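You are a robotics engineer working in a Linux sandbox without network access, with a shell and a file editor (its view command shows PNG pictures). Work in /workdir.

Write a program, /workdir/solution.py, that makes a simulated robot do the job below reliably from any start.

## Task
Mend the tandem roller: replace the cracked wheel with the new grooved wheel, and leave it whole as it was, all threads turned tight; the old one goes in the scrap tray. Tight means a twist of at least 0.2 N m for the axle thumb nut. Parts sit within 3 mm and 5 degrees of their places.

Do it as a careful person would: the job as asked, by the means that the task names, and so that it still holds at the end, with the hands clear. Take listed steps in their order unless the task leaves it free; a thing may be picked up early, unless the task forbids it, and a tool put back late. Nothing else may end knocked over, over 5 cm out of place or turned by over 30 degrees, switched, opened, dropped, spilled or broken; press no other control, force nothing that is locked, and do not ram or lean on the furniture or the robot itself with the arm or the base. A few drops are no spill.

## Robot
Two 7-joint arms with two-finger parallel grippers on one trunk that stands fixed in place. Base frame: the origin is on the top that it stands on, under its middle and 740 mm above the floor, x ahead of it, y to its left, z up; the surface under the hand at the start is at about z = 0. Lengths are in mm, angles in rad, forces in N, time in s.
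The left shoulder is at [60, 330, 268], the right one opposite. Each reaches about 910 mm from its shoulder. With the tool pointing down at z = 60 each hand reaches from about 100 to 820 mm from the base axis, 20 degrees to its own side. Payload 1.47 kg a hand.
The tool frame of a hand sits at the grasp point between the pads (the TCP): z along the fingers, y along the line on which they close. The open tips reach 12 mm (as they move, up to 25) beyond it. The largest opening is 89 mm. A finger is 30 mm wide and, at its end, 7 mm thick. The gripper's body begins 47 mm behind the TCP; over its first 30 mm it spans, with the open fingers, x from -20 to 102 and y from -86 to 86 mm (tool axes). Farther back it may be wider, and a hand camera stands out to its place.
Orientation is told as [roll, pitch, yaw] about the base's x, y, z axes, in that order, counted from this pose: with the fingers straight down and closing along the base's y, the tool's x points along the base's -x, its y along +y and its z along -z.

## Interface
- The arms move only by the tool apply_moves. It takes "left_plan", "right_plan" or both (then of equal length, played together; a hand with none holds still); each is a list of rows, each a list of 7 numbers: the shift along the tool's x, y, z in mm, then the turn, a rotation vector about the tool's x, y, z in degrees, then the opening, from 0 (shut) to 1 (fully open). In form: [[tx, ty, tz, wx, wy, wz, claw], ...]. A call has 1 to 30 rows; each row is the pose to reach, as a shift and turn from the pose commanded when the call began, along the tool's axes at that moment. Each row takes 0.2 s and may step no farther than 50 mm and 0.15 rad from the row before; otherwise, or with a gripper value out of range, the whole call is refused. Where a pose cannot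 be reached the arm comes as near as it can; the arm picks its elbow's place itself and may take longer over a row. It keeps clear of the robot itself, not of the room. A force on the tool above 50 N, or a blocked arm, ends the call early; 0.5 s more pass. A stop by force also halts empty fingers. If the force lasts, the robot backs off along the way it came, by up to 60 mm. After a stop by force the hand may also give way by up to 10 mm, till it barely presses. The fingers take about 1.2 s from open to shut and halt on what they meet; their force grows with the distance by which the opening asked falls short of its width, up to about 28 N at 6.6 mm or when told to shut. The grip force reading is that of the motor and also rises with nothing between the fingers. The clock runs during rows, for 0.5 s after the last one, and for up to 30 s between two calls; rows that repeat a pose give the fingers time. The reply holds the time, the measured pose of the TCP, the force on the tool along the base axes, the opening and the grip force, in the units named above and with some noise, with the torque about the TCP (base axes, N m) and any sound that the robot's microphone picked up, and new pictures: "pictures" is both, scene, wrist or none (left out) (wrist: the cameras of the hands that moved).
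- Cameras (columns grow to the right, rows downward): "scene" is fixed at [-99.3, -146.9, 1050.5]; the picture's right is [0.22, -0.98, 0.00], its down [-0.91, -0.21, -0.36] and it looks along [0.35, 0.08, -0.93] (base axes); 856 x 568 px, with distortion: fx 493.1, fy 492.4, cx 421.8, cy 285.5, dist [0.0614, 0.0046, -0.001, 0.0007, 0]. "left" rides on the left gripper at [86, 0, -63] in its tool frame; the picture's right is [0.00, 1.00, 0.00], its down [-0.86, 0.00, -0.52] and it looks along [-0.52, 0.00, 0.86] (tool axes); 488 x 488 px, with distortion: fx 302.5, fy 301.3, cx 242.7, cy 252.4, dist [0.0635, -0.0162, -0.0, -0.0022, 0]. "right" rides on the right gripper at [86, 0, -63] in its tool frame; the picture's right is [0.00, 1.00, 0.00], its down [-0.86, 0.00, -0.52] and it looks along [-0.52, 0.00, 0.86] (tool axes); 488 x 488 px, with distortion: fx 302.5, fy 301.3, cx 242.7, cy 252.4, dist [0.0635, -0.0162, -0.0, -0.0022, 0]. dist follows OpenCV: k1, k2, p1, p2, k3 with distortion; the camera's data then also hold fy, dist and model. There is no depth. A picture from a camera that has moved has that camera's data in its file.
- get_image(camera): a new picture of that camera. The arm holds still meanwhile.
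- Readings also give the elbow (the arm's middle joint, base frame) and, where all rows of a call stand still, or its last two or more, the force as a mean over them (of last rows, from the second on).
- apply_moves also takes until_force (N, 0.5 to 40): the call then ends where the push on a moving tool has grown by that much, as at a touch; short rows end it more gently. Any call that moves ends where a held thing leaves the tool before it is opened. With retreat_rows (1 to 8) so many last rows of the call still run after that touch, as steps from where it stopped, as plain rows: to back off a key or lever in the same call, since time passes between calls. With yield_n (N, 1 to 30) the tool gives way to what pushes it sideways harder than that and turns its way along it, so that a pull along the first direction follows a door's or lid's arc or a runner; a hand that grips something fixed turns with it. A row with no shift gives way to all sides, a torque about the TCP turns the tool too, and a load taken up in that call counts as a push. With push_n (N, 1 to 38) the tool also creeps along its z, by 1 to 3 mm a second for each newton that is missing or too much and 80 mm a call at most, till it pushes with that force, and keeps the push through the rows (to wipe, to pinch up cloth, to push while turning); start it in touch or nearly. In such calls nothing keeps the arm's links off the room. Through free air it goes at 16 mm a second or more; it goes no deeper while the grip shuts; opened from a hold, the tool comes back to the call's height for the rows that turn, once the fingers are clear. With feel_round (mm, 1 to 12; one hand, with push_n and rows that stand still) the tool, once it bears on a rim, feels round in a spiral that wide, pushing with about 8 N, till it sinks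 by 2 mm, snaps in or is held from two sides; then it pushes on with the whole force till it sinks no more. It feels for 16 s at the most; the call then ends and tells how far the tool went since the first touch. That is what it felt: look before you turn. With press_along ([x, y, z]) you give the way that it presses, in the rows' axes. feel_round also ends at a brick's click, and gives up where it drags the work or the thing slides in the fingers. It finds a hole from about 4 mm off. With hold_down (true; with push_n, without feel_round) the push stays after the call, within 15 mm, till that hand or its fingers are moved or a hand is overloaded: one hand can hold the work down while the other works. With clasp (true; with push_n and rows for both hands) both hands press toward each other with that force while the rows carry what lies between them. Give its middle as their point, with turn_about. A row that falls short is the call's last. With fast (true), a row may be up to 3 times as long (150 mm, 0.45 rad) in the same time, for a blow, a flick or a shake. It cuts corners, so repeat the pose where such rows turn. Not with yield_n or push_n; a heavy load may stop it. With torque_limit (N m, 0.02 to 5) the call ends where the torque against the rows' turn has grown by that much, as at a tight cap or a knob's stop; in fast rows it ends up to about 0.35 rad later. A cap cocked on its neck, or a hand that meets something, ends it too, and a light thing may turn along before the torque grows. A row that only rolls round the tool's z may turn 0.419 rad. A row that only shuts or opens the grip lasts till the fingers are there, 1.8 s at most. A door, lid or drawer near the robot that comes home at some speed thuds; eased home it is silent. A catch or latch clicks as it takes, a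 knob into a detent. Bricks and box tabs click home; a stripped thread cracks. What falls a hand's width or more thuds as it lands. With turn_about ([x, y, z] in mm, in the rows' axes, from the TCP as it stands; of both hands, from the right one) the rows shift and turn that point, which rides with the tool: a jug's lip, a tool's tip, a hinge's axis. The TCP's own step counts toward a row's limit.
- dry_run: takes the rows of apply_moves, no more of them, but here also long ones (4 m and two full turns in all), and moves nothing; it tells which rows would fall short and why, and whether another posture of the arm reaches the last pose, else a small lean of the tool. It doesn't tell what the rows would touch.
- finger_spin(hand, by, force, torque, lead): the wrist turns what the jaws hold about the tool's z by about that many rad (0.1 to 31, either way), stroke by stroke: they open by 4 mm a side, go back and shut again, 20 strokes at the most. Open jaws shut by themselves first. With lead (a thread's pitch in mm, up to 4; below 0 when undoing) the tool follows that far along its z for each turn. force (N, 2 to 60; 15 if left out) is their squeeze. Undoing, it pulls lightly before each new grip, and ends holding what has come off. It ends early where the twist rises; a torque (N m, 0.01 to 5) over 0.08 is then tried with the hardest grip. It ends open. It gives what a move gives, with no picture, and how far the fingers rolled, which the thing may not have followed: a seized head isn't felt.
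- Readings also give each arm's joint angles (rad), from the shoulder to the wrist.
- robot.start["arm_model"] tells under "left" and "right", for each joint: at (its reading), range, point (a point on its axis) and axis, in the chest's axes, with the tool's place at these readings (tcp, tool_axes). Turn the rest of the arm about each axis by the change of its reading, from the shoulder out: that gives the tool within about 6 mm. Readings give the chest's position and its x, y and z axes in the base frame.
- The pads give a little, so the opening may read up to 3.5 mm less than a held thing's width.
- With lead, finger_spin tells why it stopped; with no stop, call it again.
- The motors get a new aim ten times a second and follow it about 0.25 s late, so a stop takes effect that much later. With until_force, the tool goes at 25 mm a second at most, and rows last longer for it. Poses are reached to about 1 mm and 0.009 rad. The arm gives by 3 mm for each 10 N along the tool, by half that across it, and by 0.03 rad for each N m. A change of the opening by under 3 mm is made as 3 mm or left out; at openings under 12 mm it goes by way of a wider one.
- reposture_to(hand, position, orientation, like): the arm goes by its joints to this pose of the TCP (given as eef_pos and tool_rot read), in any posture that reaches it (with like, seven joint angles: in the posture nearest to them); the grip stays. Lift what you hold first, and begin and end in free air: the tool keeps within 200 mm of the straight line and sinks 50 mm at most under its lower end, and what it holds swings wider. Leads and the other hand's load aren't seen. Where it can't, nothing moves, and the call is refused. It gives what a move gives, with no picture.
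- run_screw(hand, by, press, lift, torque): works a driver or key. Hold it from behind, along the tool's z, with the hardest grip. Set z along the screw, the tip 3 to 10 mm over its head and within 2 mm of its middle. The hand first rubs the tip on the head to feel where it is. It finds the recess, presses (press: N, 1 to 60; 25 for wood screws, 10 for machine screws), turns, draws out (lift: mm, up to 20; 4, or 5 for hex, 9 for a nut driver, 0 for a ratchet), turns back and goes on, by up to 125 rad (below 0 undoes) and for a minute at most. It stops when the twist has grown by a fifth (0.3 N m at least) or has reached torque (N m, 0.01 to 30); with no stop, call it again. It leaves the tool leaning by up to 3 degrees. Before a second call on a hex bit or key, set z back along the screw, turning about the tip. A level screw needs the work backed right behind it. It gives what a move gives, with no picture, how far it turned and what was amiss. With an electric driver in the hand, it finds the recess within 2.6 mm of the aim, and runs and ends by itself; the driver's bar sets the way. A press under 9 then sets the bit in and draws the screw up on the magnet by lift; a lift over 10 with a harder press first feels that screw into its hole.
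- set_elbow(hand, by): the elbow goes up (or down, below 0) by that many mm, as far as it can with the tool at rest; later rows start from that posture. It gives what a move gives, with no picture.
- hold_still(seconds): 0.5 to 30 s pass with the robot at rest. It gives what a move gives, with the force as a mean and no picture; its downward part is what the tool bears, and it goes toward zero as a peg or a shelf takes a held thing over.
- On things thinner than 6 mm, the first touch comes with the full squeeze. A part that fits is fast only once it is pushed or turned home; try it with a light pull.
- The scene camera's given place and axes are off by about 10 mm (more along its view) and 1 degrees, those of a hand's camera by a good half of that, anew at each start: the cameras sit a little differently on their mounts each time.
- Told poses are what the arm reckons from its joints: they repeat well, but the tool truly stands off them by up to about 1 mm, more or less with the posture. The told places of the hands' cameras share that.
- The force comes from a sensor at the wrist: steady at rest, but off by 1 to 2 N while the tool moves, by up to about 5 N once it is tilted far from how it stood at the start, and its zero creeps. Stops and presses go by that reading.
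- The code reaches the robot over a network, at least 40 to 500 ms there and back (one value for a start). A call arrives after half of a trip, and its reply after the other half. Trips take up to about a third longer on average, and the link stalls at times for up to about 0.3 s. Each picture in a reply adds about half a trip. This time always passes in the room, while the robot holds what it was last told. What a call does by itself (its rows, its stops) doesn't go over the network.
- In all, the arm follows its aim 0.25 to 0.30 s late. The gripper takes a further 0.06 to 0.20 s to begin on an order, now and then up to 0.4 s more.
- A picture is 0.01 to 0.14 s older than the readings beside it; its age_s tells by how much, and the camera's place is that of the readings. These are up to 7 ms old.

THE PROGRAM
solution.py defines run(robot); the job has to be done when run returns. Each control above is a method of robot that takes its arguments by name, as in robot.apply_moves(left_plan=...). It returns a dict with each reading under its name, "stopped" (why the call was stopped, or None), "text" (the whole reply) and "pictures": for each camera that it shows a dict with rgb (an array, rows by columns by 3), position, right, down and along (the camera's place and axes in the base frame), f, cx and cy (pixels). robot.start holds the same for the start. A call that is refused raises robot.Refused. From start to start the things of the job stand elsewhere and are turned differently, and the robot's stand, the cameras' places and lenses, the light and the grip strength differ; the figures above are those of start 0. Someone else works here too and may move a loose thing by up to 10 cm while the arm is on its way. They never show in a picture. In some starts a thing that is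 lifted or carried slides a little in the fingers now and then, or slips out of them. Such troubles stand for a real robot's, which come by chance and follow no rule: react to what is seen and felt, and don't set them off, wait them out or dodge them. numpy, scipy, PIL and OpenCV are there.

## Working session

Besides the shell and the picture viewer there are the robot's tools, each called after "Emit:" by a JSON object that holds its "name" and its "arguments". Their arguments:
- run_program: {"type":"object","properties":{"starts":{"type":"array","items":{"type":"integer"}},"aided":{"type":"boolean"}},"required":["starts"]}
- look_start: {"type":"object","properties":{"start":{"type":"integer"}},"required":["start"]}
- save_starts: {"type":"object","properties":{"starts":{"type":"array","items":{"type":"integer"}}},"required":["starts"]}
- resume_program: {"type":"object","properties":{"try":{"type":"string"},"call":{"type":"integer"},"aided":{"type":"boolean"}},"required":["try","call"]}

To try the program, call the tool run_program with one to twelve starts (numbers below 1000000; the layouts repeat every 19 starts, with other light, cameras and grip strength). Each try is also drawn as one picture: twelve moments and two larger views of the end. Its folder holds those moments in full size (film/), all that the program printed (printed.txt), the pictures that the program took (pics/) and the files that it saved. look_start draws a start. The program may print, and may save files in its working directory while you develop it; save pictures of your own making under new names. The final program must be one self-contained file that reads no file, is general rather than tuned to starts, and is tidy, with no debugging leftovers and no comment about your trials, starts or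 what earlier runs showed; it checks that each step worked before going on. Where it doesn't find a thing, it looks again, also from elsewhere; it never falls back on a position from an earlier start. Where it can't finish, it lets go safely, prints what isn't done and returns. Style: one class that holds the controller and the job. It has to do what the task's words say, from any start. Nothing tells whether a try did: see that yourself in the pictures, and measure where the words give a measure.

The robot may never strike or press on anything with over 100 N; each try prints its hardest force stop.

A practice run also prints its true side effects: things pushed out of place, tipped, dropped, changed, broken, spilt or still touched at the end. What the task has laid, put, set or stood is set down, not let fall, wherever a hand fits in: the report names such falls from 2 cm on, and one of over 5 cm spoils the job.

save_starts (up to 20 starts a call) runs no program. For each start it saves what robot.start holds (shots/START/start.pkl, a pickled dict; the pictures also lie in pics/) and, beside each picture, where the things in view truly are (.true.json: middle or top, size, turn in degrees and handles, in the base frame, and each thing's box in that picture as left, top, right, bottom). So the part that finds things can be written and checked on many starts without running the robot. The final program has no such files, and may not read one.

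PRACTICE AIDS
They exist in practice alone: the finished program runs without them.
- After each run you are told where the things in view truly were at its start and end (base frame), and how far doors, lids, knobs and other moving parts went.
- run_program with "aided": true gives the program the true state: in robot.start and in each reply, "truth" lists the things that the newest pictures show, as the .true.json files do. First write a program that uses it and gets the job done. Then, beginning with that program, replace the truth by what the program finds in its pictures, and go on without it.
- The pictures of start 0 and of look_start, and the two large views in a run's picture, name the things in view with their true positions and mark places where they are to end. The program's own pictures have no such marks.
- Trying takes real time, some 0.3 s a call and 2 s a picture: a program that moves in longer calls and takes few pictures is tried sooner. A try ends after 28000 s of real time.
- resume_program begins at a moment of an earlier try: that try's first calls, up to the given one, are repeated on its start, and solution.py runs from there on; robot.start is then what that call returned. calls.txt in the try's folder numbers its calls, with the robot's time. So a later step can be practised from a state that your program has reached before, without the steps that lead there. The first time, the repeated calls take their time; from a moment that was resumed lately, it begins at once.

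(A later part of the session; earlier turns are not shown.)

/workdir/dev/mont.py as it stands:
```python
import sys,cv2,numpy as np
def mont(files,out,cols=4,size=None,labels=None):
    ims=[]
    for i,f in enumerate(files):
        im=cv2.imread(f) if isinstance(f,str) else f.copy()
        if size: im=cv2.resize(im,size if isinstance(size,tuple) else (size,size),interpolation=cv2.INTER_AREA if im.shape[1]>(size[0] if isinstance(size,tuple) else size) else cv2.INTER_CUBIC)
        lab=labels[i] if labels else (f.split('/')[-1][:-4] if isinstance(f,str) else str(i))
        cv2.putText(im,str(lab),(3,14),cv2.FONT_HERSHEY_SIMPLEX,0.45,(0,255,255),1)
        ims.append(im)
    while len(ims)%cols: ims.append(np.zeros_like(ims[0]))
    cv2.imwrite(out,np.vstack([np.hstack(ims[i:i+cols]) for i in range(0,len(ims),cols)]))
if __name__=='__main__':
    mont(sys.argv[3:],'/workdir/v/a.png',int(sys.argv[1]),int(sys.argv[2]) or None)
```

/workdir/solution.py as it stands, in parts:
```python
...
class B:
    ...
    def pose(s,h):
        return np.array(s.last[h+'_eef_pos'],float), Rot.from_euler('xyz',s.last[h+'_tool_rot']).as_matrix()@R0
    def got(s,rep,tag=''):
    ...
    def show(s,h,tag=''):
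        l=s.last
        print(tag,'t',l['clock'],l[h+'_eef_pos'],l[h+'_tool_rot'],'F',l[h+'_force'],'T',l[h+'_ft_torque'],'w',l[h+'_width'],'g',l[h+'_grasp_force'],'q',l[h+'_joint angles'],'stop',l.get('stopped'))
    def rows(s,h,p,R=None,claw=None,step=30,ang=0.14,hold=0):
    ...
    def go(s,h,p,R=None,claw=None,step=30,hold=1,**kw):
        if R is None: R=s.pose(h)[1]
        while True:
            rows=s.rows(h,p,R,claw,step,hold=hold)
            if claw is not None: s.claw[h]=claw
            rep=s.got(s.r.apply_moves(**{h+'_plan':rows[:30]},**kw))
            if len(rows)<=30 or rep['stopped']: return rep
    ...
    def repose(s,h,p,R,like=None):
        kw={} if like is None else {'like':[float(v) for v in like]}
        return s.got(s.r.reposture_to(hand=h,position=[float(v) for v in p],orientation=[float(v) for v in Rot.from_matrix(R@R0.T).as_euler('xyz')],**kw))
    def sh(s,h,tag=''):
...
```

View /workdir/v/a.png

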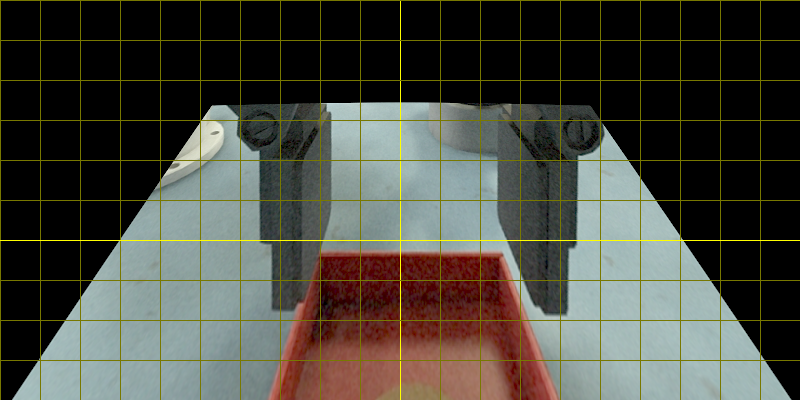

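```bash
mkdir -p /workdir/src && cd /workdir && cat > src/a_head.py <<'E'
"""Mend the tandem roller: swap its cracked wheel for the new one.

Lengths are in mm, angles in degrees, and poses are 4 x 4 matrices in the base frame.
A part's frame sits in the middle of its underside. The roller's frame sits on the bench
midway between its studs, with x along them and y toward its back wall. A hand's frame sits
at the TCP, with x toward its camera and z up the wrist.
"""
import re
from types import SimpleNamespace

import cv2
import numpy as np
from numpy.linalg import inv, norm
from scipy.optimize import least_squares
from scipy.spatial.transform import Rotation

HANDS = ('left', 'right')
FLIP = np.diag([1.0, -1.0, -1.0, 1.0])      # between a hand's frame and its tool frame
FULL_OPENING = 88.9
WRIST_LIMIT = 146                           # roll either way from "camera away from the shoulder"
REACH = (180, 705)                          # of an upright hand, from its shoulder
HAND_LENGTH = 330                           # from the wrist joint to the TCP

STUD_X = 39
STUD_TOP = 48.5
COVER_Y = 8                                 # the cover's middle lies behind the studs
THREAD_START = 43                           # height of a nut's underside where the thread takes
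PITCH = 1.0
TIGHT = 0.2                                 # N m


def pose(x=0.0, y=0.0, z=0.0, yaw=0.0):
    """An upright pose, or an array of them if the arguments are arrays."""
    x, y, z, yaw = np.broadcast_arrays(x, y, z, np.radians(yaw))
    out = np.zeros(x.shape + (4, 4))
    out[..., 0, 0] = out[..., 1, 1] = np.cos(yaw)
    out[..., 1, 0] = np.sin(yaw)
    out[..., 0, 1] = -np.sin(yaw)
    out[..., 2, 2] = out[..., 3, 3] = 1
    out[..., :3, 3] = np.stack([x, y, z], -1)
    return out


def motion(steps):
    """Poses from rows of three shifts and a rotation vector."""
    steps = np.asarray(steps, float)
    out = pose(steps[..., 0], steps[..., 1], steps[..., 2])
    out[..., :3, :3] = Rotation.from_rotvec(steps[..., 3:], degrees=True).as_matrix()
    return out


def steps_of(poses):
    """Rows of three shifts and a rotation vector from poses."""
    turns = Rotation.from_matrix(poses[..., :3, :3]).as_rotvec(degrees=True)
    return np.concatenate([poses[..., :3, 3], turns], -1)


def placed(poses, points):
    """Points given in a frame, as they lie once that frame has these poses."""
    return points @ np.swapaxes(poses[..., :3, :3], -1, -2) + poses[..., None, :3, 3]


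def raised(frame, by):
    return pose(z=by) @ frame


def apart(one, other):
    """The level distance between poses."""
    return norm(one[..., :2, 3] - other[..., :2, 3], axis=-1)


def wrap(angle):
    return (angle + 180) % 360 - 180


def yaw_and_lean(frame):
    """Split an orientation into a turn about the vertical and the lean that follows it."""
    axis = np.cross([0, 0, 1], frame[:3, 2])
    lean = axis / max(norm(axis), 1e-9) * np.degrees(np.arctan2(norm(axis), frame[2, 2]))
    upright = motion([0, 0, 0, *-lean]) @ frame
    return np.degrees(np.arctan2(upright[1, 0], upright[0, 0])), lean


def yaw_of(frame):
    return yaw_and_lean(frame)[0]


def leaning(frame, lean):
    """The pose tipped about its own origin by a rotation vector in base axes."""
    return motion([*frame[:3, 3], *lean]) @ pose(*-frame[:3, 3]) @ frame


def ramp(values, zero, one):
    return np.clip((values - zero) / (one - zero), 0, 1)


def circle(radius, count=32):
    """Points round a level circle and their outward normals."""
    angles = np.linspace(0, 2 * np.pi, count, endpoint=False)
    normals = np.stack([np.cos(angles), np.sin(angles), 0 * angles], 1)
    return radius * normals, normals


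def rectangle(length, width, count=10):
    """Points round a level rectangle and their outward normals."""
    along = np.linspace(-0.85, 0.85, count)
    sides = [((x, y, 0), (x - y * t, y + x * t, 0))
             for x, y in ((1, 0), (0, 1), (-1, 0), (0, -1)) for t in along]
    normals, points = np.array(sides).transpose(1, 0, 2)
    return points * [length / 2, width / 2, 0], normals

E
cat > src/c_motion.py <<'E'
    # ------------------------------------------------------------------ arm and gripper

    def command(self, name, **arguments):
        self.state = getattr(self.robot, name)(**arguments)
        return self.state

    def reading(self, name):
        return np.array(self.state[f'{self.hand}_{name}'], float)

    def here(self):
        frame = pose(*self.reading('eef_pos'))
        frame[:3, :3] = Rotation.from_euler('xyz', self.reading('tool_rot')).as_matrix()
        return frame @ pose(yaw=180)

    def polar(self, frame, hand=None):
        """Distance and bearing of a place from the shoulder."""
        x, y = frame[:2, 3] - self.shoulder[hand or self.hand]
        return np.hypot(x, y), np.degrees(np.arctan2(y, x))

    def roll_at(self, frame):
        return wrap(yaw_of(frame) - self.polar(frame)[1])

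    def rows(self, poses):
        steps = steps_of(FLIP @ inv(self.here()) @ np.array(poses) @ FLIP)
        return [[*step, self.opening[self.hand] / FULL_OPENING] for step in steps.tolist()]

    def play(self, poses, **options):
        """Pass through the poses in one call; tell why it stopped early, if it did."""
        stopped = self.command('apply_moves', **{self.hand + '_plan': self.rows(poses)},
                               **options)['stopped']
        self.check_load()
        return stopped

    def check_load(self):
        if self.load and self.reading('width') < 0.6 * self.load.shape.width:
            part, self.load = self.load, None
            part.pose = pose(*self.here()[:2, 3], 0, yaw_of(part.pose))
            part.place = 'lost'
            raise RuntimeError(f'the {part.name} left the fingers')

    def follow(self, poses):
        """Pass through the poses in free air and come to rest at the last one."""
        for first in range(0, len(poses), 29):
            leg = list(poses[first:first + 29])
            stopped = self.play(leg + leg[-1:])
            miss = steps_of(inv(self.here()) @ leg[-1])
            if stopped or norm(miss[:3]) > 6 or norm(miss[3:]) > 4:
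                raise RuntimeError(f'the arm did not get through ({stopped or "out of reach"})')

    def line(self, goal, step=25.0):
        start = self.here()
        whole = steps_of(inv(start) @ goal)
        count = int(np.ceil(max(norm(whole[:3]) / step, norm(whole[3:]) / 7, 1)))
        return start @ motion(np.outer(np.arange(1, count + 1) / count, whole))

    def settle(self, goal):
        """Go to a pose nearby as exactly as the arm can."""
        for _ in range(3):
            miss = steps_of(inv(self.here()) @ goal)
            if norm(miss[:3]) < 0.5 and norm(miss[3:]) < 0.5:
                break
            self.follow(self.line(goal))

    def feel(self, goal, force):
        """Go slowly in a straight line; tell whether something stopped the hand."""
        poses = self.line(goal, step=4.0)
        return any(self.play(poses[first:first + 30], until_force=force)
                   for first in range(0, len(poses), 30))

    def roll(self, angle, climb=0.0, **options):
        """Turn the hand about its own axis; tell whether the turn was stopped."""
        count = int(np.ceil(abs(angle) / 23.5))
        share = np.append(np.arange(1, count + 1) / count, 1)
        return self.play(self.here() @ pose(z=climb * share, yaw=angle * share), **options)

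    def jaws(self, opening):
        self.opening[self.hand] = opening
        self.play([self.here()])

    def first_short(self, poses):
        """The index of the first pose that the arm could not reach, or None."""
        text = self.robot.dry_run(**{self.hand + '_plan': self.rows(poses)})['text']
        short = re.search(r'fall short: rows? (\d+)', text)
        return int(short.group(1)) - 1 if short else None

    def home(self):
        """The pose in which the upper arm stands upright, high over everything."""
        x, y = self.shoulder[self.hand]
        return pose(x + 412, y, 509, 0)

    def take_posture(self, twist=0.0):
        """At home, bring the elbow to the top; a twist swings the shoulder's housing aside."""
        frame = self.here()
        like = [twist, 0, -twist, 1.2, 0, 1.2, self.reading('joint angles')[6]]
        turn = Rotation.from_matrix((frame @ pose(yaw=180))[:3, :3]).as_euler('xyz')
        self.command('reposture_to', hand=self.hand, position=frame[:3, 3].tolist(),
                     orientation=turn.tolist(), like=[float(angle) for angle in like])

    def use(self, hand):
        """Put the working arm away and work with this one."""
        if hand != self.hand:
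            self.travel(self.home())
            self.take_posture(twist=np.pi / 2)
            self.hand = hand
            self.take_posture()

    # ------------------------------------------------------------------ room to move

    def hull(self, opening):
        """Points that outline the hand and what it holds, in the hand's frame."""
        tip = -np.interp(opening, (27, 49, 62, 75, 89), (25, 22.4, 20, 17, 12))
        points = [(x, side * (opening / 2 + out), tip + up)
                  for x in (-15, 0, 15) for side in (-1, 1)
                  for out, up in ((0, 0), (7, 0), (7, 9), (10, 17), (10, 28), (18, 40), (28, 55))]
        points += [(x, y, z) for z in (47, 90, 130) for x, y in (
            (-25, -70), (25, -70), (-25, 70), (25, 70), (-40, 0), (65, -35), (65, 35),
            (102, -30), (102, 0), (102, 30))]
        points += [(x, y, z) for x, y, _ in circle(55, 8)[0] for z in (170, 220, 270)]
        if self.load:
            points += list(placed(self.grip, self.load.shape.points))
        return np.array(points, float)

    def obstacles(self, but=None):
        """Boxes as (pose, half length, half width, height, rise per mm from the front)."""
        boxes = []
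        if self.roller is not None and (but is None or but.place != 'roller'):
            boxes += [(self.roller @ pose(y=COVER_Y), 82, 32, 53, None),
                      (self.roller @ pose(y=COVER_Y), 100, 42, 12, None)]
        if self.leaflet is not None:
            boxes.append((self.leaflet @ pose(y=97), 212, 97, 267, 2.0))
        if self.tray is not None:
            boxes += [(self.tray @ pose(x=side * 62.5), 3, 50, 30, None) for side in (-1, 1)]
            boxes += [(self.tray @ pose(y=side * 47.5), 65, 3, 30, None) for side in (-1, 1)]
        boxes += [(part.pose, *np.abs(part.shape.points[:, :2]).max(0),
                   part.pose[2, 3] + part.shape.height, None)
                  for part in self.parts if part.place in ('bench', 'tray') and part is not but]
        return boxes

    def overlap(self, poses, opening, margin, but=None):
        """How far the hand at each pose would have to rise to clear what stands within a margin."""
        points = placed(np.array(poses), self.hull(opening))
        depth = np.full(points.shape[:-1], -np.inf)
        for frame, length, width, height, rise in self.obstacles(but):
            x, y = np.moveaxis((points[..., :2] - frame[:2, 3]) @ frame[:2, :2], -1, 0)
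            top = np.minimum(height, rise * (y + width + margin)) if rise else height
            over = (np.abs(x) < length + margin) & (np.abs(y) < width + margin)
            depth = np.where(over, np.maximum(depth, top - points[..., 2]), depth)
        return depth.max(-1)

    def clearance(self, frame, opening, but=None):
        """The widest of a few margins that the hand keeps at a pose, or 0."""
        return next((margin for margin in (25, 14, 8, 4, 1)
                     if self.overlap(frame, opening, margin, but) <= 0), 0)

    def route(self, goal):
        """Poses that swing round the shoulder to the goal, as low as is safe."""
        start = self.here()
        ends = []
        for frame in (start, goal):
            ends.append([*self.polar(frame), frame[2, 3], self.roll_at(frame),
                         *yaw_and_lean(frame)[1]])
        change = np.subtract(ends[1], ends[0])
        change[1] = wrap(change[1])
        length = np.hypot(change[0], np.radians(change[1]) * max(ends[0][0], ends[1][0]))
        turn = np.hypot(change[1] + change[3], norm(change[4:]))
        count = int(np.ceil(max(np.hypot(length, change[2]) / 32, turn / 7.5, 1)))
        poses = []
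        for share in np.linspace(0, 1, count + 1):
            radius, bearing, z, roll, *lean = ends[0] + share * change
            frame = pose(*self.shoulder[self.hand], z, bearing) @ pose(radius, yaw=roll)
            poses.append(leaning(frame, lean))
        lift = np.maximum(self.overlap(poses, self.opening[self.hand], 24) + 9, 0)
        spacing = np.abs(np.subtract.outer(range(count + 1), range(count + 1)))
        lift = (lift - 12 * np.maximum(spacing - 1, 0)).max(1).clip(0)
        up = np.linspace(0, lift[0], int(lift[0] / 25) + 2)[1:]
        down = np.linspace(lift[-1], 0, int(lift[-1] / 25) + 2)
        return ([raised(start, by) for by in up if by > 0]
                + [raised(frame, by) for frame, by in zip(poses[1:], lift[1:])]
                + [raised(goal, by) for by in down if lift[-1] > 0])

    def travel(self, goal):
        self.follow(self.route(goal))

    def can_reach(self, *stops):
        """Whether the arm can travel to the first pose and go on through the others."""
        if abs(self.roll_at(stops[0])) > WRIST_LIMIT:
            return False
        poses = self.route(stops[0])
        stride = 3 + len(poses) // 25
        return self.first_short(poses[::-stride][::-1] + list(stops[1:])) is None

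    def least_lean(self, frame, hand=None):
        """How far the fingers must point outward (or inward, below 0) to get to a place."""
        radius = self.polar(frame, hand)[0]
        return np.degrees(np.arcsin(np.clip((radius - np.clip(radius, *REACH)) / HAND_LENGTH, -1, 1)))

    def outward(self, frame, angle):
        """The pose tipped so that the fingers point away from the shoulder."""
        bearing = np.radians(self.polar(frame)[1])
        return leaning(frame, angle * np.array([np.sin(bearing), -np.cos(bearing), 0]))

E
cat > dev/hook.py <<'E'

# ---- development harness
import pickle as _pickle, time as _time, traceback as _tb
class Tap:
    def __init__(s, robot):
        s._r=robot; s.start=robot.start; s.Refused=robot.Refused; s.n=0; s.f=open('log.txt','w'); s.meta=[]; s.ctl=None; s.truth={}; s.clock=0; s.lasttruth=robot.start.get('truth')
    def log(s,*a):
        print(s.n,round(s.clock,1),*a,file=s.f,flush=True)
    def where(s):
        import sys
        f=sys._getframe(2); out=[]
        while f:
            if f.f_code.co_name not in ('command','play','call','<genexpr>','<listcomp>','run','<lambda>','wrapped') and f.f_globals is globals(): out.append(f.f_code.co_name)
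            f=f.f_back
        return '<'.join(out[:4])
    def __getattr__(s,name):
        def call(**kw):
            w=s.where()
            try: rep=getattr(s._r,name)(**kw)
            except s._r.Refused as e:
                s.log('REFUSED',name,w,str(e)[:300]); raise
            s.n+=1; h=s.ctl.hand if s.ctl else 'left'
            if 'clock' in rep: s.clock=rep['clock']
            if rep.get('truth'): s.lasttruth=rep['truth']
            extra=[l[:330] for l in rep['text'].split('\n') if not l.startswith(('left_','right_','chest','clock','left joints','right joints'))]
            if name=='get_image':
                c=kw['camera']; p=rep['pictures'][c]
                s.meta.append(dict(n=s.n,camera=c,where=w,position=np.array(p['position']),hand=s.ctl.here(),truth=rep.get('truth'),opening=s.ctl.opening[h],load=s.ctl.load.name if s.ctl.load else None,mount={k:v.copy() for k,v in s.ctl.mount.items()}))
                s.log('pic',c,w)
            elif name=='dry_run': s.log('dry',w,*[e[:200] for e in extra if 'short' in e])
            else:
                fr=s.ctl.here(); y,l=yaw_and_lean(fr)
                s.log(name[:6],w,h[0],rep[h+'_eef_pos'],'yaw %.1f lean %.1f'%(y,norm(l)),'F',rep[h+'_force'],'Tz',rep[h+'_ft_torque'][2],'w',rep[h+'_width'],'g',rep[h+'_grasp_force'],'q',np.round(rep[h+'_joint angles'],1).tolist(),*extra)
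            return rep
        return call
    def done(s):
        _pickle.dump(s.meta,open('meta.pkl','wb')); s.f.close()
E
cat > dev/s1.py <<'E'
class RollerMender:
    def __init__(self, robot):
        self.robot=robot; self.state=robot.start
        self.shoulder={h:np.array(robot.start['arm_model'][h]['point'][0][:2])+robot.start['chest position'][:2] for h in HANDS}
        self.opening=dict.fromkeys(HANDS,FULL_OPENING); self.hand='left'; self.load=None; self.grip=None
        self.roller=self.leaflet=self.tray=None; self.parts=[]; self.mount={}
E
cat > dev/s1b.py <<'E'
def run(robot):
    t=Tap(robot); m=RollerMender(t); t.ctl=m; T=[]
    def pic(c):
        r=t.get_image(camera=c); T.extend(r['truth'])
    try:
        for m.hand in HANDS:
            m.follow(m.line(raised(m.here(),480-m.here()[2,3]),step=40))
        for m.hand in HANDS:
            m.travel(m.home()@pose(yaw=np.sign(m.roll_at(m.here()))*140)); m.take_posture()
        pic('scene')
        for m.hand in HANDS:
            sg=np.sign(m.roll_at(m.here())); pic(m.hand)
            for k in range(4): m.roll(-sg*70); pic(m.hand)
        get=lambda n:[x for x in T if x['name']==n and 'centre' in x]
        c=get('carriage cover')[-1]; m.roller=pose(*c['centre'][:2],0,c['yaw'])@pose(y=-8)
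        l=get('leaflet')[-1]; m.leaflet=pose(*l['centre'][:2],0,l['yaw'])@pose(y=-96.5)
        x=get('scrap tray')[-1]; m.tray=pose(*x['centre'][:2],0,x['yaw'])
        w=[x for x in get('grooved wheel') if x['centre'][2]<10][-1]; w=pose(*w['centre'][:2])
        def cost(h): return sum(abs(m.least_lean(m.roller@pose(x),h)) for x in (-60,60))*100+m.polar(m.roller,h)[0]
        main=min(HANDS,key=cost); m.hand=[h for h in HANDS if h!=main][0]; m.use(main)
        b=m.polar(m.roller)[1]; n=0
        for roll,z,dx in ((0,210,0),(70,130,20),(140,190,-30),(35,115,0),(-70,190,30),(-140,125,0),(-35,150,-20)):
            g=pose(*m.roller[:2,3],z,b+roll)@pose(dx)
            if m.clearance(g,70)>=14 and m.can_reach(g): m.opening[main]=70; m.travel(g); pic(main); n+=1
        print('views',main,n,end=' ')
        pic('scene')
        for name,th in (('tray',m.tray),('wheel',w)):
            for z in (170,100) if name=='wheel' else (170,):
                g=pose(*th[:2,3],z,m.polar(th)[1]); ll=m.least_lean(g)
                for extra in (0,5,10,15):
                    gg=m.outward(g,ll+np.sign(ll)*extra)
                    if m.clearance(gg,70)>=8 and m.can_reach(gg): m.travel(gg); pic(main); print(name,z,round(ll),extra,end='; '); break
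                    if not ll: print(name,z,'no',end='; '); break
    except Exception: print(_tb.format_exc()[-600:])
    t.done()
E
cat src/a_head.py dev/s1.py src/c_motion.py dev/hook.py dev/s1b.py > solution.py; python3 -c "
import solution as s,numpy as np
f=s.leaning(s.pose(1,2,3,40),[10,5,0]); print(s.yaw_and_lean(f),f[:3,3]); print(s.rectangle(160,46,3))
import pickle
st=pickle.load(open('shots/1/start.pkl','rb')); print([k for k in st])
"
```

```text
(np.float64(39.99999999999999), array([10.,  5., -0.])) [1. 2. 3.]
(array([[ 80.  , -19.55,   0.  ],
       [ 80.  ,   0.  ,   0.  ],
       [ 80.  ,  19.55,   0.  ],
       [ 68.  ,  23.  ,   0.  ],
       [  0.  ,  23.  ,   0.  ],
       [-68.  ,  23.  ,   0.  ],
       [-80.  ,  19.55,   0.  ],
       [-80.  ,   0.  ,   0.  ],
       [-80.  , -19.55,   0.  ],
       [-68.  , -23.  ,   0.  ],
       [  0.  , -23.  ,   0.  ],
       [ 68.  , -23.  ,   0.  ]]), array([[ 1.,  0.,  0.],
       [ 1.,  0.,  0.],
       [ 1.,  0.,  0.],
       [ 0.,  1.,  0.],
       [ 0.,  1.,  0.],
       [ 0.,  1.,  0.],
       [-1.,  0.,  0.],
       [-1.,  0.,  0.],
       [-1.,  0.,  0.],
       [ 0., -1.,  0.],
       [ 0., -1.,  0.],
       [ 0., -1.,  0.]]))
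['stopped', 'text', 'clock', 'left_eef_pos', 'left_tool_rot', 'left_force', 'left_ft_torque', 'left_width', 'left_grasp_force', 'left_joint angles', 'left_elbow', 'right_eef_pos', 'right_tool_rot', 'right_force', 'right_ft_torque', 'right_width', 'right_grasp_force', 'right_joint angles', 'right_elbow', 'chest position', 'chest axes', 'pictures', 'arm_model']
```

Emit:
{"name": "run_program", "arguments": {"starts": [5,13,6,0], "aided": true}}

```text
start 5: the program ran to its end; ended at 36 s after 25 calls; force stops 0; side effects: none; picture: runs/011_start5/film.png
truly, at the start (base frame, mm): grooved wheel middle [296.0, 436.0, 7.0], turned 127.0 degrees; grooved wheel middle [185.0, 211.0, 13.0], turned -90.0 degrees; carriage cover middle [193.0, 250.0, 34.0], turned -90.0 degrees; axle thumb nut middle [185.0, 289.0, 45.0], turned -90.0 degrees; axle thumb nut middle [185.0, 211.0, 45.0], turned -90.0 degrees; cracked wheel middle [185.0, 289.0, 13.0], turned -90.0 degrees; scrap tray top [170.0, -50.0, 4.0], turned -90.0 degrees; leaflet middle [523.0, 240.0, 133.0], turned -97.0 degrees; short offcut middle [805.0, 4.0, 422.0], turned 88.0 degrees; scrap tray middle [170.0, -50.0, 15.0], turned -90.0 degrees; short offcut middle [870.0, 16.0, 422.0], turned 89.0 degrees; tandem roller carriage middle [193.0, 250.0, 24.0], turned -90.0 degrees
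truly, at the end (base frame, mm): grooved wheel middle [296.0, 436.0, 7.0], turned 127.0 degrees; grooved wheel middle [185.0, 211.0, 13.0], turned -90.0 degrees; carriage cover middle [193.0, 250.0, 34.0], turned -90.0 degrees; axle thumb nut middle [185.0, 289.0, 45.0], turned -90.0 degrees; axle thumb nut middle [185.0, 211.0, 45.0], turned -90.0 degrees; cracked wheel middle [185.0, 289.0, 13.0], turned -90.0 degrees; scrap tray top [170.0, -50.0, 4.0], turned -90.0 degrees; gasket reel middle [900.0, -250.0, 464.0], turned 94.0 degrees; leaflet middle [523.0, 240.0, 133.0], turned -97.0 degrees
Traceback (most recent call last):
  File "solution.py", line 372, in run
    x=get('scrap tray')[-1]; m.tray=pose(*x['centre'][:2],0,x['yaw'])
      ~~~~~~~~~~~~~~~~~^^^^
IndexError: list index out of range

start 13: the program ran to its end; ended at 23 s after 25 calls; force stops 0; side effects: none; picture: runs/011_start13/film.png
truly, at the start (base frame, mm): grooved wheel middle [729.0, -6.0, 7.0], turned -125.0 degrees; grooved wheel middle [511.0, 65.0, 13.0], turned 180.0 degrees; carriage cover middle [550.0, 57.0, 34.0], turned 180.0 degrees; axle thumb nut middle [589.0, 65.0, 45.0], turned 180.0 degrees; axle thumb nut middle [511.0, 65.0, 45.0], turned 180.0 degrees; cracked wheel middle [589.0, 65.0, 13.0], turned 180.0 degrees; scrap tray top [250.0, 80.0, 4.0], turned 180.0 degrees; leaflet middle [660.0, -200.0, 133.0], turned 167.0 degrees; tandem roller carriage middle [550.0, 57.0, 24.0], turned 180.0 degrees; scrap tray middle [250.0, 80.0, 15.0], turned 180.0 degrees
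truly, at the end (base frame, mm): grooved wheel middle [729.0, -6.0, 7.0], turned -125.0 degrees; grooved wheel middle [511.0, 65.0, 13.0], turned 180.0 degrees; carriage cover middle [550.0, 57.0, 34.0], turned 180.0 degrees; axle thumb nut middle [589.0, 65.0, 45.0], turned 180.0 degrees; axle thumb nut middle [511.0, 65.0, 45.0], turned 180.0 degrees; cracked wheel middle [589.0, 65.0, 13.0], turned 180.0 degrees; scrap tray top [250.0, 80.0, 4.0], turned 180.0 degrees
Traceback (most recent call last):
  File "solution.py", line 371, in run
    l=get('leaflet')[-1]; m.leaflet=pose(*l['centre'][:2],0,l['yaw'])@pose(y=-96.5)
      ~~~~~~~~~~~~~~^^^^
IndexError: list index out of range

start 6: the program ran to its end; ended at 28 s after 25 calls; force stops 0; side effects: none; picture: runs/011_start6/film.png
truly, at the start (base frame, mm): grooved wheel middle [339.0, 81.0, 7.0], turned -165.0 degrees; grooved wheel middle [589.0, -65.0, 13.0], turned 0.0 degrees; spacer collar middle [589.0, -65.0, 25.0], turned 0.0 degrees; carriage cover middle [550.0, -57.0, 34.0], turned 0.0 degrees; axle thumb nut middle [511.0, -65.0, 45.0], turned 0.0 degrees; axle thumb nut middle [589.0, -65.0, 45.0], turned 0.0 degrees; cracked wheel middle [511.0, -65.0, 13.0], turned 0.0 degrees; scrap tray top [850.0, -80.0, 4.0], turned 0.0 degrees; tandem roller carriage middle [550.0, -57.0, 24.0], turned 0.0 degrees; leaflet middle [661.0, 203.0, 133.0], turned -10.0 degrees
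truly, at the end (base frame, mm): grooved wheel middle [339.0, 81.0, 7.0], turned -165.0 degrees; grooved wheel middle [589.0, -65.0, 13.0], turned 0.0 degrees; spacer collar middle [589.0, -65.0, 25.0], turned 0.0 degrees; carriage cover middle [550.0, -57.0, 34.0], turned 0.0 degrees; axle thumb nut middle [511.0, -65.0, 45.0], turned 0.0 degrees; axle thumb nut middle [589.0, -65.0, 45.0], turned 0.0 degrees; cracked wheel middle [511.0, -65.0, 13.0], turned 0.0 degrees; scrap tray top [850.0, -80.0, 4.0], turned 0.0 degrees
Traceback (most recent call last):
  File "solution.py", line 371, in run
    l=get('leaflet')[-1]; m.leaflet=pose(*l['centre'][:2],0,l['yaw'])@pose(y=-96.5)
      ~~~~~~~~~~~~~~^^^^
IndexError: list index out of range

start 0: the program ran to its end; ended at 21 s after 25 calls; force stops 0; side effects: none; picture: runs/011_start0/film.png
truly, at the start (base frame, mm): grooved wheel middle [317.0, 239.0, 7.0], turned 117.0 degrees; grooved wheel middle [135.0, 61.0, 13.0], turned -90.0 degrees; carriage cover middle [143.0, 100.0, 34.0], turned -90.0 degrees; axle thumb nut middle [135.0, 139.0, 45.0], turned -90.0 degrees; axle thumb nut middle [135.0, 61.0, 45.0], turned -90.0 degrees; cracked wheel middle [135.0, 139.0, 13.0], turned -90.0 degrees; scrap tray top [120.0, -200.0, 4.0], turned -90.0 degrees; leaflet middle [494.0, 183.0, 133.0], turned -85.0 degrees; scrap tray middle [120.0, -200.0, 15.0], turned -90.0 degrees
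truly, at the end (base frame, mm): grooved wheel middle [317.0, 239.0, 7.0], turned 117.0 degrees; grooved wheel middle [135.0, 61.0, 13.0], turned -90.0 degrees; carriage cover middle [143.0, 100.0, 34.0], turned -90.0 degrees; axle thumb nut middle [135.0, 139.0, 45.0], turned -90.0 degrees; axle thumb nut middle [135.0, 61.0, 45.0], turned -90.0 degrees; cracked wheel middle [135.0, 139.0, 13.0], turned -90.0 degrees; scrap tray top [120.0, -200.0, 4.0], turned -90.0 degrees; short offcut middle [755.0, -146.0, 422.0], turned 88.0 degrees; gasket reel middle [850.0, -400.0, 464.0], turned 94.0 degrees; short offcut middle [820.0, -134.0, 422.0], turned 89.0 degrees; spline coil middle [850.0, 515.0, 434.0], turned 85.0 degrees
Traceback (most recent call last):
  File "solution.py", line 371, in run
    l=get('leaflet')[-1]; m.leaflet=pose(*l['centre'][:2],0,l['yaw'])@pose(y=-96.5)
      ~~~~~~~~~~~~~~^^^^
IndexError: list index out of range
```

```bash
cd /workdir; cut -c1-230 runs/011_start13/log.txt | head -30; python3 - <<E
import pickle
m=pickle.load(open('runs/011_start13/meta.pkl','rb'))
for x in m[:4]: print(x['camera'],[(t['name'],list(t.keys())[1:3]) for t in x['truth']])
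E
python3 dev/mont.py 5 390 $(ls runs/011_start13/pics/*left.png | tail -5) $(ls runs/011_start13/pics/*right.png | tail -5) $(ls runs/011_start5/pics/*left.png | tail -5) $(ls runs/011_start5/pics/*right.png | tail -5)
```

```text
1 2.3 apply_ follow l [547.5, 339.8, 480.5] yaw 180.0 lean 0.0 F [-0.1, -0.2, 0.3] Tz 0.0 w 88.8 g 0.0 q [2.3, -0.5, -1.7, 1.0, -0.6, 2.0, -2.8]
2 4.3 apply_ follow r [450.5, -104.9, 480.3] yaw 179.9 lean 0.0 F [-0.2, 0.0, 0.3] Tz -0.01 w 88.8 g 0.0 q [0.5, 0.0, 0.0, 1.2, 0.0, 1.8, -2.6]
3 6.4 apply_ follow<travel l [471.6, 330.0, 508.8] yaw 180.0 lean 0.0 F [0.0, 0.2, 0.3] Tz -0.01 w 88.8 g 0.0 q [2.3, -1.0, -0.8, 1.1, -1.1, 2.5, -3.1]
4 7.3 repost take_posture l [471.6, 329.5, 508.8] yaw 139.9 lean 0.2 F [-0.1, 0.0, 0.3] Tz 0.0 w 88.8 g 0.2 q [2.3, -1.0, -0.8, 1.1, -1.1, 2.5, -3.1]
5 9.8 apply_ follow<travel r [472.3, -330.5, 509.3] yaw 179.9 lean 0.0 F [0.1, 0.1, 0.1] Tz 0.0 w 88.8 g 0.1 q [0.2, -0.0, -0.2, 1.2, -0.0, 1.9, -2.4]
6 10.9 repost take_posture r [472.4, -330.2, 509.2] yaw 139.9 lean 0.2 F [-0.1, 0.1, 0.1] Tz 0.0 w 88.8 g 0.0 q [0.2, -0.0, -0.2, 1.2, -0.0, 1.9, -2.4]
7 10.9 pic scene pic
8 10.9 pic left pic
9 12.6 apply_ roll l [472.0, 330.2, 508.3] yaw 140.0 lean 0.1 F [-0.1, -0.1, 0.2] Tz 0.0 w 88.8 g 0.1 q [2.5, -1.1, -0.5, 1.1, -1.4, 2.7, -3.1] left hand out of reach, approached as far as the arm can: row 1 (row 1: joint 7 at its
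10 12.6 pic left pic
11 13.7 apply_ roll l [471.9, 330.2, 508.3] yaw 135.5 lean 0.2 F [-0.1, 0.1, 0.1] Tz 0.0 w 88.8 g 0.1 q [2.5, -1.1, -0.5, 1.1, -1.4, 2.7, -3.1] left hand out of reach, approached as far as the arm can: row 1 (row 1: joint 7 at its
12 13.7 pic left pic
13 14.8 apply_ roll l [471.9, 330.2, 508.3] yaw 135.0 lean 0.2 F [-0.2, 0.0, 0.0] Tz 0.0 w 88.8 g 0.1 q [2.5, -1.1, -0.5, 1.1, -1.4, 2.7, -3.1] left hand out of reach, approached as far as the arm can: row 1 (row 1: joint 7 at its
14 14.8 pic left pic
15 15.9 apply_ roll l [471.9, 330.2, 508.3] yaw 135.0 lean 0.2 F [-0.1, 0.1, 0.1] Tz 0.0 w 88.8 g 0.1 q [2.5, -1.1, -0.5, 1.1, -1.4, 2.7, -3.1] left hand out of reach, approached as far as the arm can: row 1 (row 1: joint 7 at its
16 15.9 pic left pic
17 15.9 pic right pic
18 17.8 apply_ roll r [472.5, -330.4, 509.2] yaw 140.0 lean 0.2 F [0.0, 0.3, -0.1] Tz -0.01 w 88.8 g 0.1 q [0.2, -0.0, -0.2, 1.2, -0.0, 1.9, -1.2]
19 17.8 pic right pic
20 19.5 apply_ roll r [472.2, -330.6, 509.3] yaw 69.8 lean 0.3 F [-0.1, -0.2, 0.1] Tz -0.01 w 88.8 g 0.1 q [0.2, -0.0, -0.2, 1.2, -0.0, 1.9, 0.0]
21 19.5 pic right pic
22 21.2 apply_ roll r [472.4, -330.5, 508.8] yaw -0.2 lean 0.4 F [0.2, -0.1, 0.2] Tz 0.0 w 88.8 g 0.1 q [0.2, -0.0, -0.1, 1.2, -0.0, 1.9, 1.2]
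23 21.2 pic right pic
24 22.9 apply_ roll r [472.6, -330.1, 509.3] yaw -70.2 lean 0.3 F [-0.3, -0.2, 0.4] Tz -0.01 w 88.8 g 0.1 q [0.1, -0.0, -0.1, 1.2, -0.0, 1.9, 2.4]
25 22.9 pic right pic
scene [('grooved wheel', ['centre', 'size']), ('grooved wheel', ['centre', 'size']), ('carriage cover', ['centre', 'size']), ('axle thumb nut', ['centre', 'size']), ('axle thumb nut', ['centre', 'size']), ('cracked wheel', ['centre', 'size']), ('scrap tray', ['top', 'size'])]
left [('grooved wheel', ['centre', 'size']), ('grooved wheel', ['centre', 'size']), ('carriage cover', ['centre', 'size']), ('axle thumb nut', ['centre', 'size']), ('axle thumb nut', ['centre', 'size']), ('cracked wheel', ['centre', 'size']), ('scrap tray', ['top', 'size'])]
left [('grooved wheel', ['centre', 'size']), ('grooved wheel', ['centre', 'size']), ('carriage cover', ['centre', 'size']), ('axle thumb nut', ['centre', 'size']), ('axle thumb nut', ['centre', 'size']), ('cracked wheel', ['centre', 'size']), ('scrap tray', ['top', 'size'])]
left [('grooved wheel', ['centre', 'size']), ('grooved wheel', ['centre', 'size']), ('carriage cover', ['centre', 'size']), ('axle thumb nut', ['centre', 'size']), ('axle thumb nut', ['centre', 'size']), ('cracked wheel', ['centre', 'size']), ('scrap tray', ['top', 'size'])]
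```

View /workdir/v/a.png

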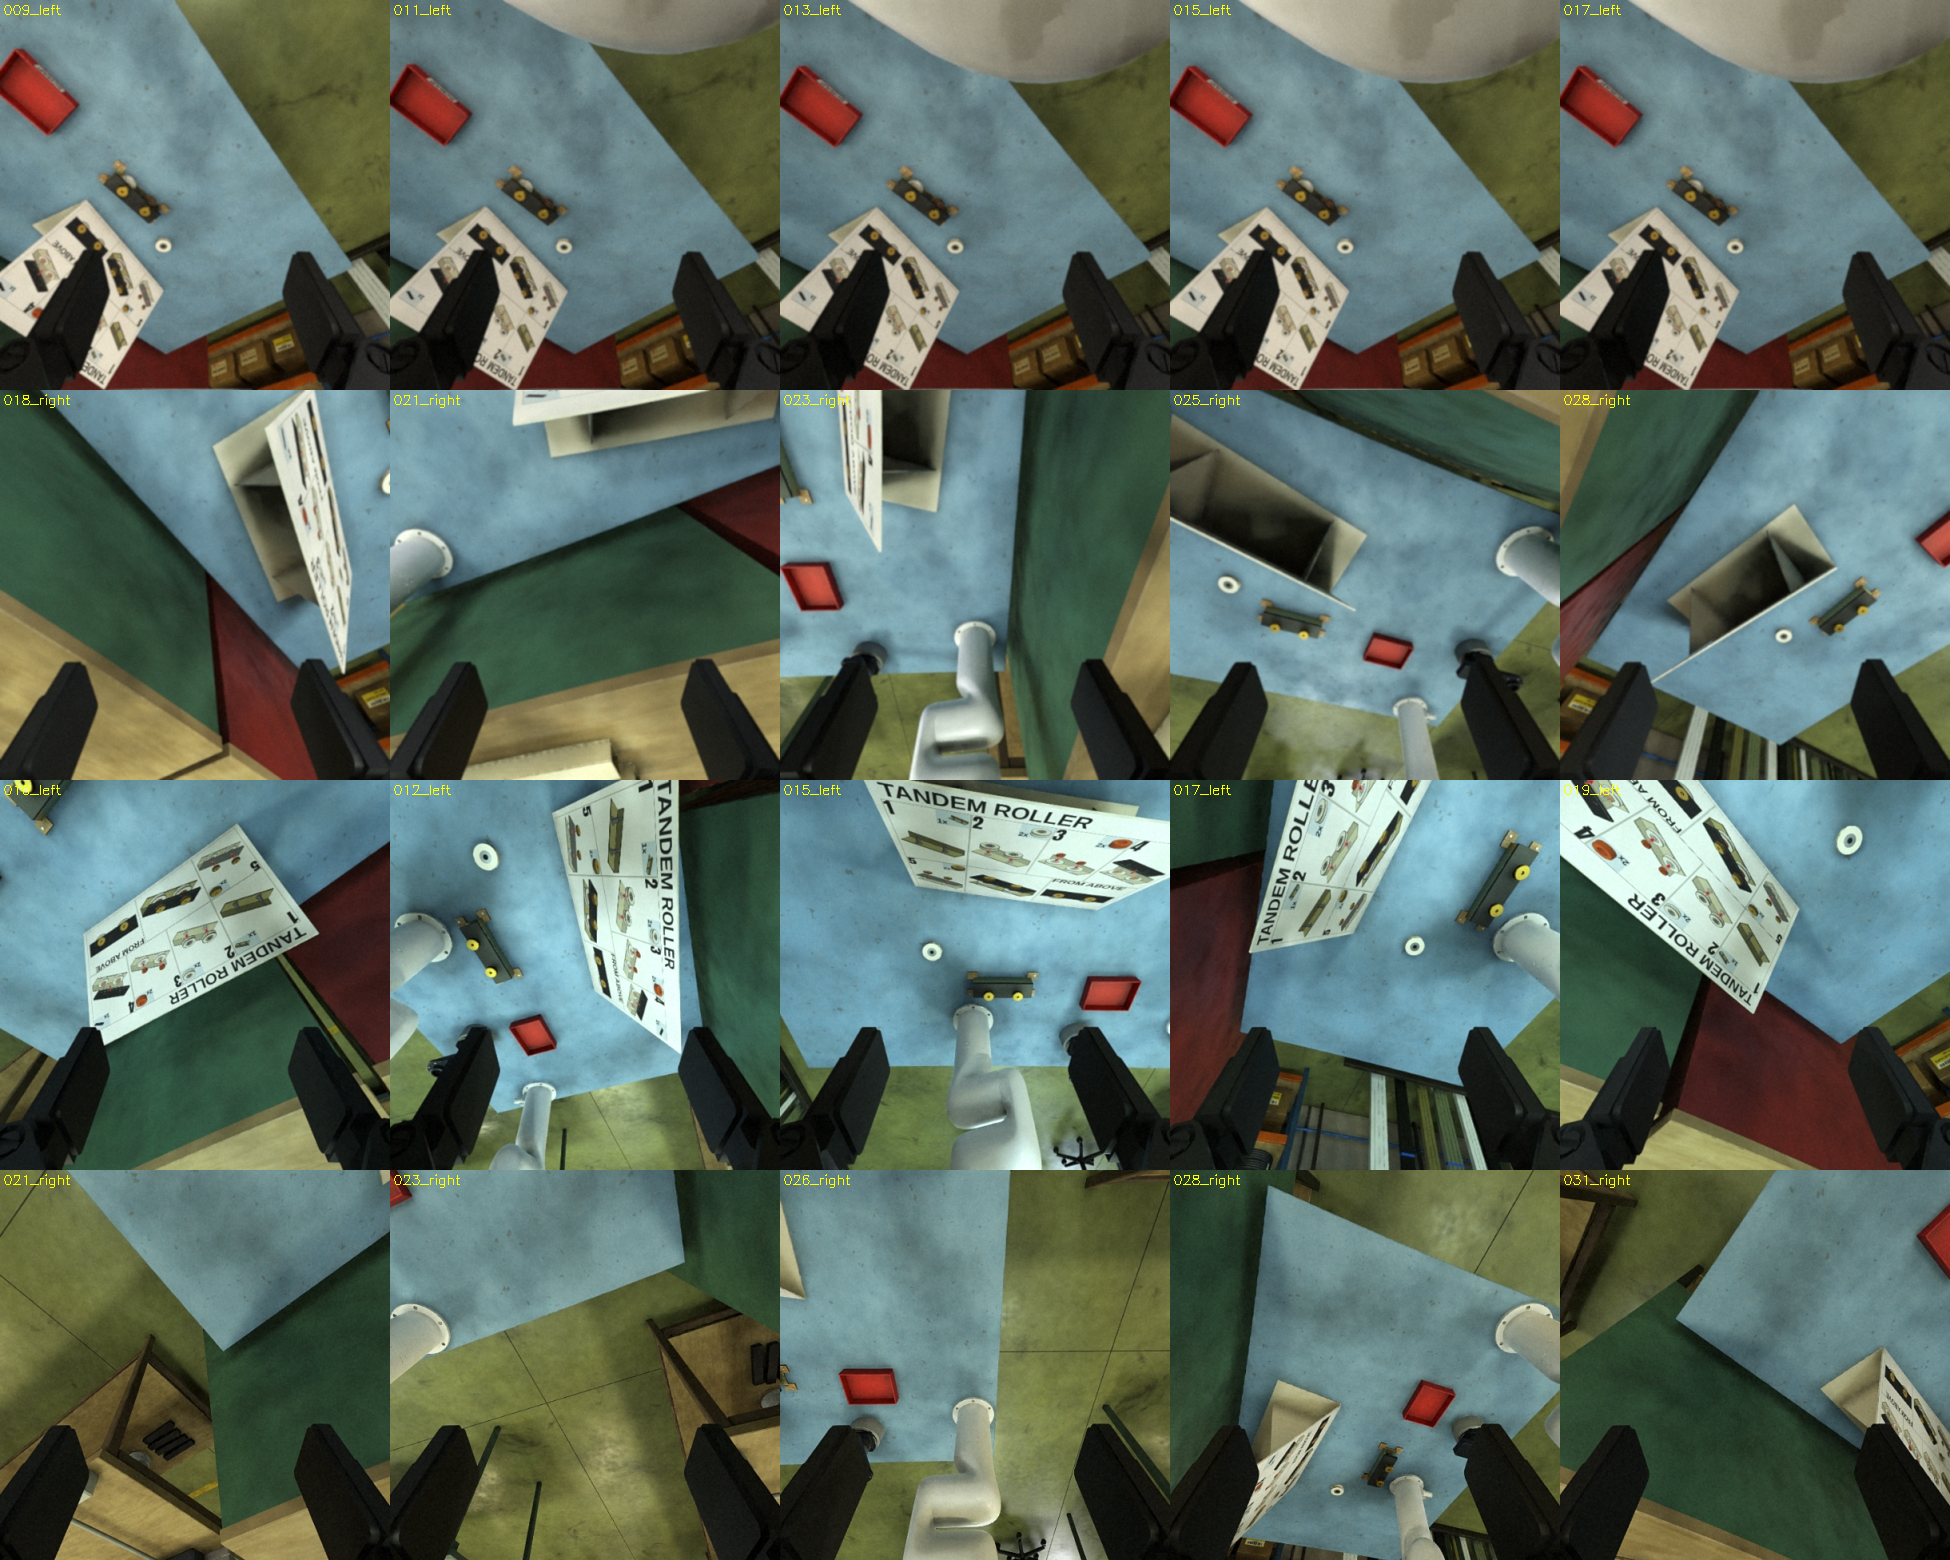

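```bash
cd /workdir && python3 - <<'E'
import re
s=open('src/c_motion.py').read()
old=s[s.index("    def take_posture"):s.index("    def use(")]
new='''    def take_posture(self, twist=0.0):
        """At home, bring the elbow to the top; a twist swings the shoulder's housing aside."""
        self.command('reposture_to', hand=self.hand, position=self.home()[:3, 3].tolist(),
                     orientation=[0.0, 0.0, np.pi], like=[twist, 0.0, -twist, 1.2, 0.0, 1.9, 0.0])

    def get_ready(self):
        """Rise, unwind the wrist and go home."""
        self.follow(self.line(raised(self.here(), 480 - self.here()[2, 3]), step=40))
        self.roll(np.degrees(self.reading('joint angles')[6]) * (-1 if self.hand == 'left' else 1))
        self.travel(self.home())
        self.take_posture()

'''
s=s.replace(old,new); open('src/c_motion.py','w').write(s)
s=open('dev/hook.py').read()
s=s.replace("fr=s.ctl.here(); y,l","s.ctl.state=rep; fr=s.ctl.here(); y,l")
open('dev/hook.py','w').write(s)
s=open('dev/s1b.py').read()
old=s[s.index("        for m.hand in HANDS:\n            m.follow"):s.index("        get=lambda")]
new='''        T.extend(robot.start['truth'])
        for m.hand in HANDS: m.get_ready()
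        pic('scene')
        for m.hand in HANDS:
            m.roll(140); pic(m.hand)
            for k in range(4): m.roll(-70); pic(m.hand)
            m.roll(140)
        for x in T:
            if 'top' in x: x['centre']=x['top']
'''
s=s.replace(old,new); open('dev/s1b.py','w').write(s)
E
cat src/a_head.py dev/s1.py src/c_motion.py dev/hook.py dev/s1b.py > solution.py
```

```text
(no output)
```

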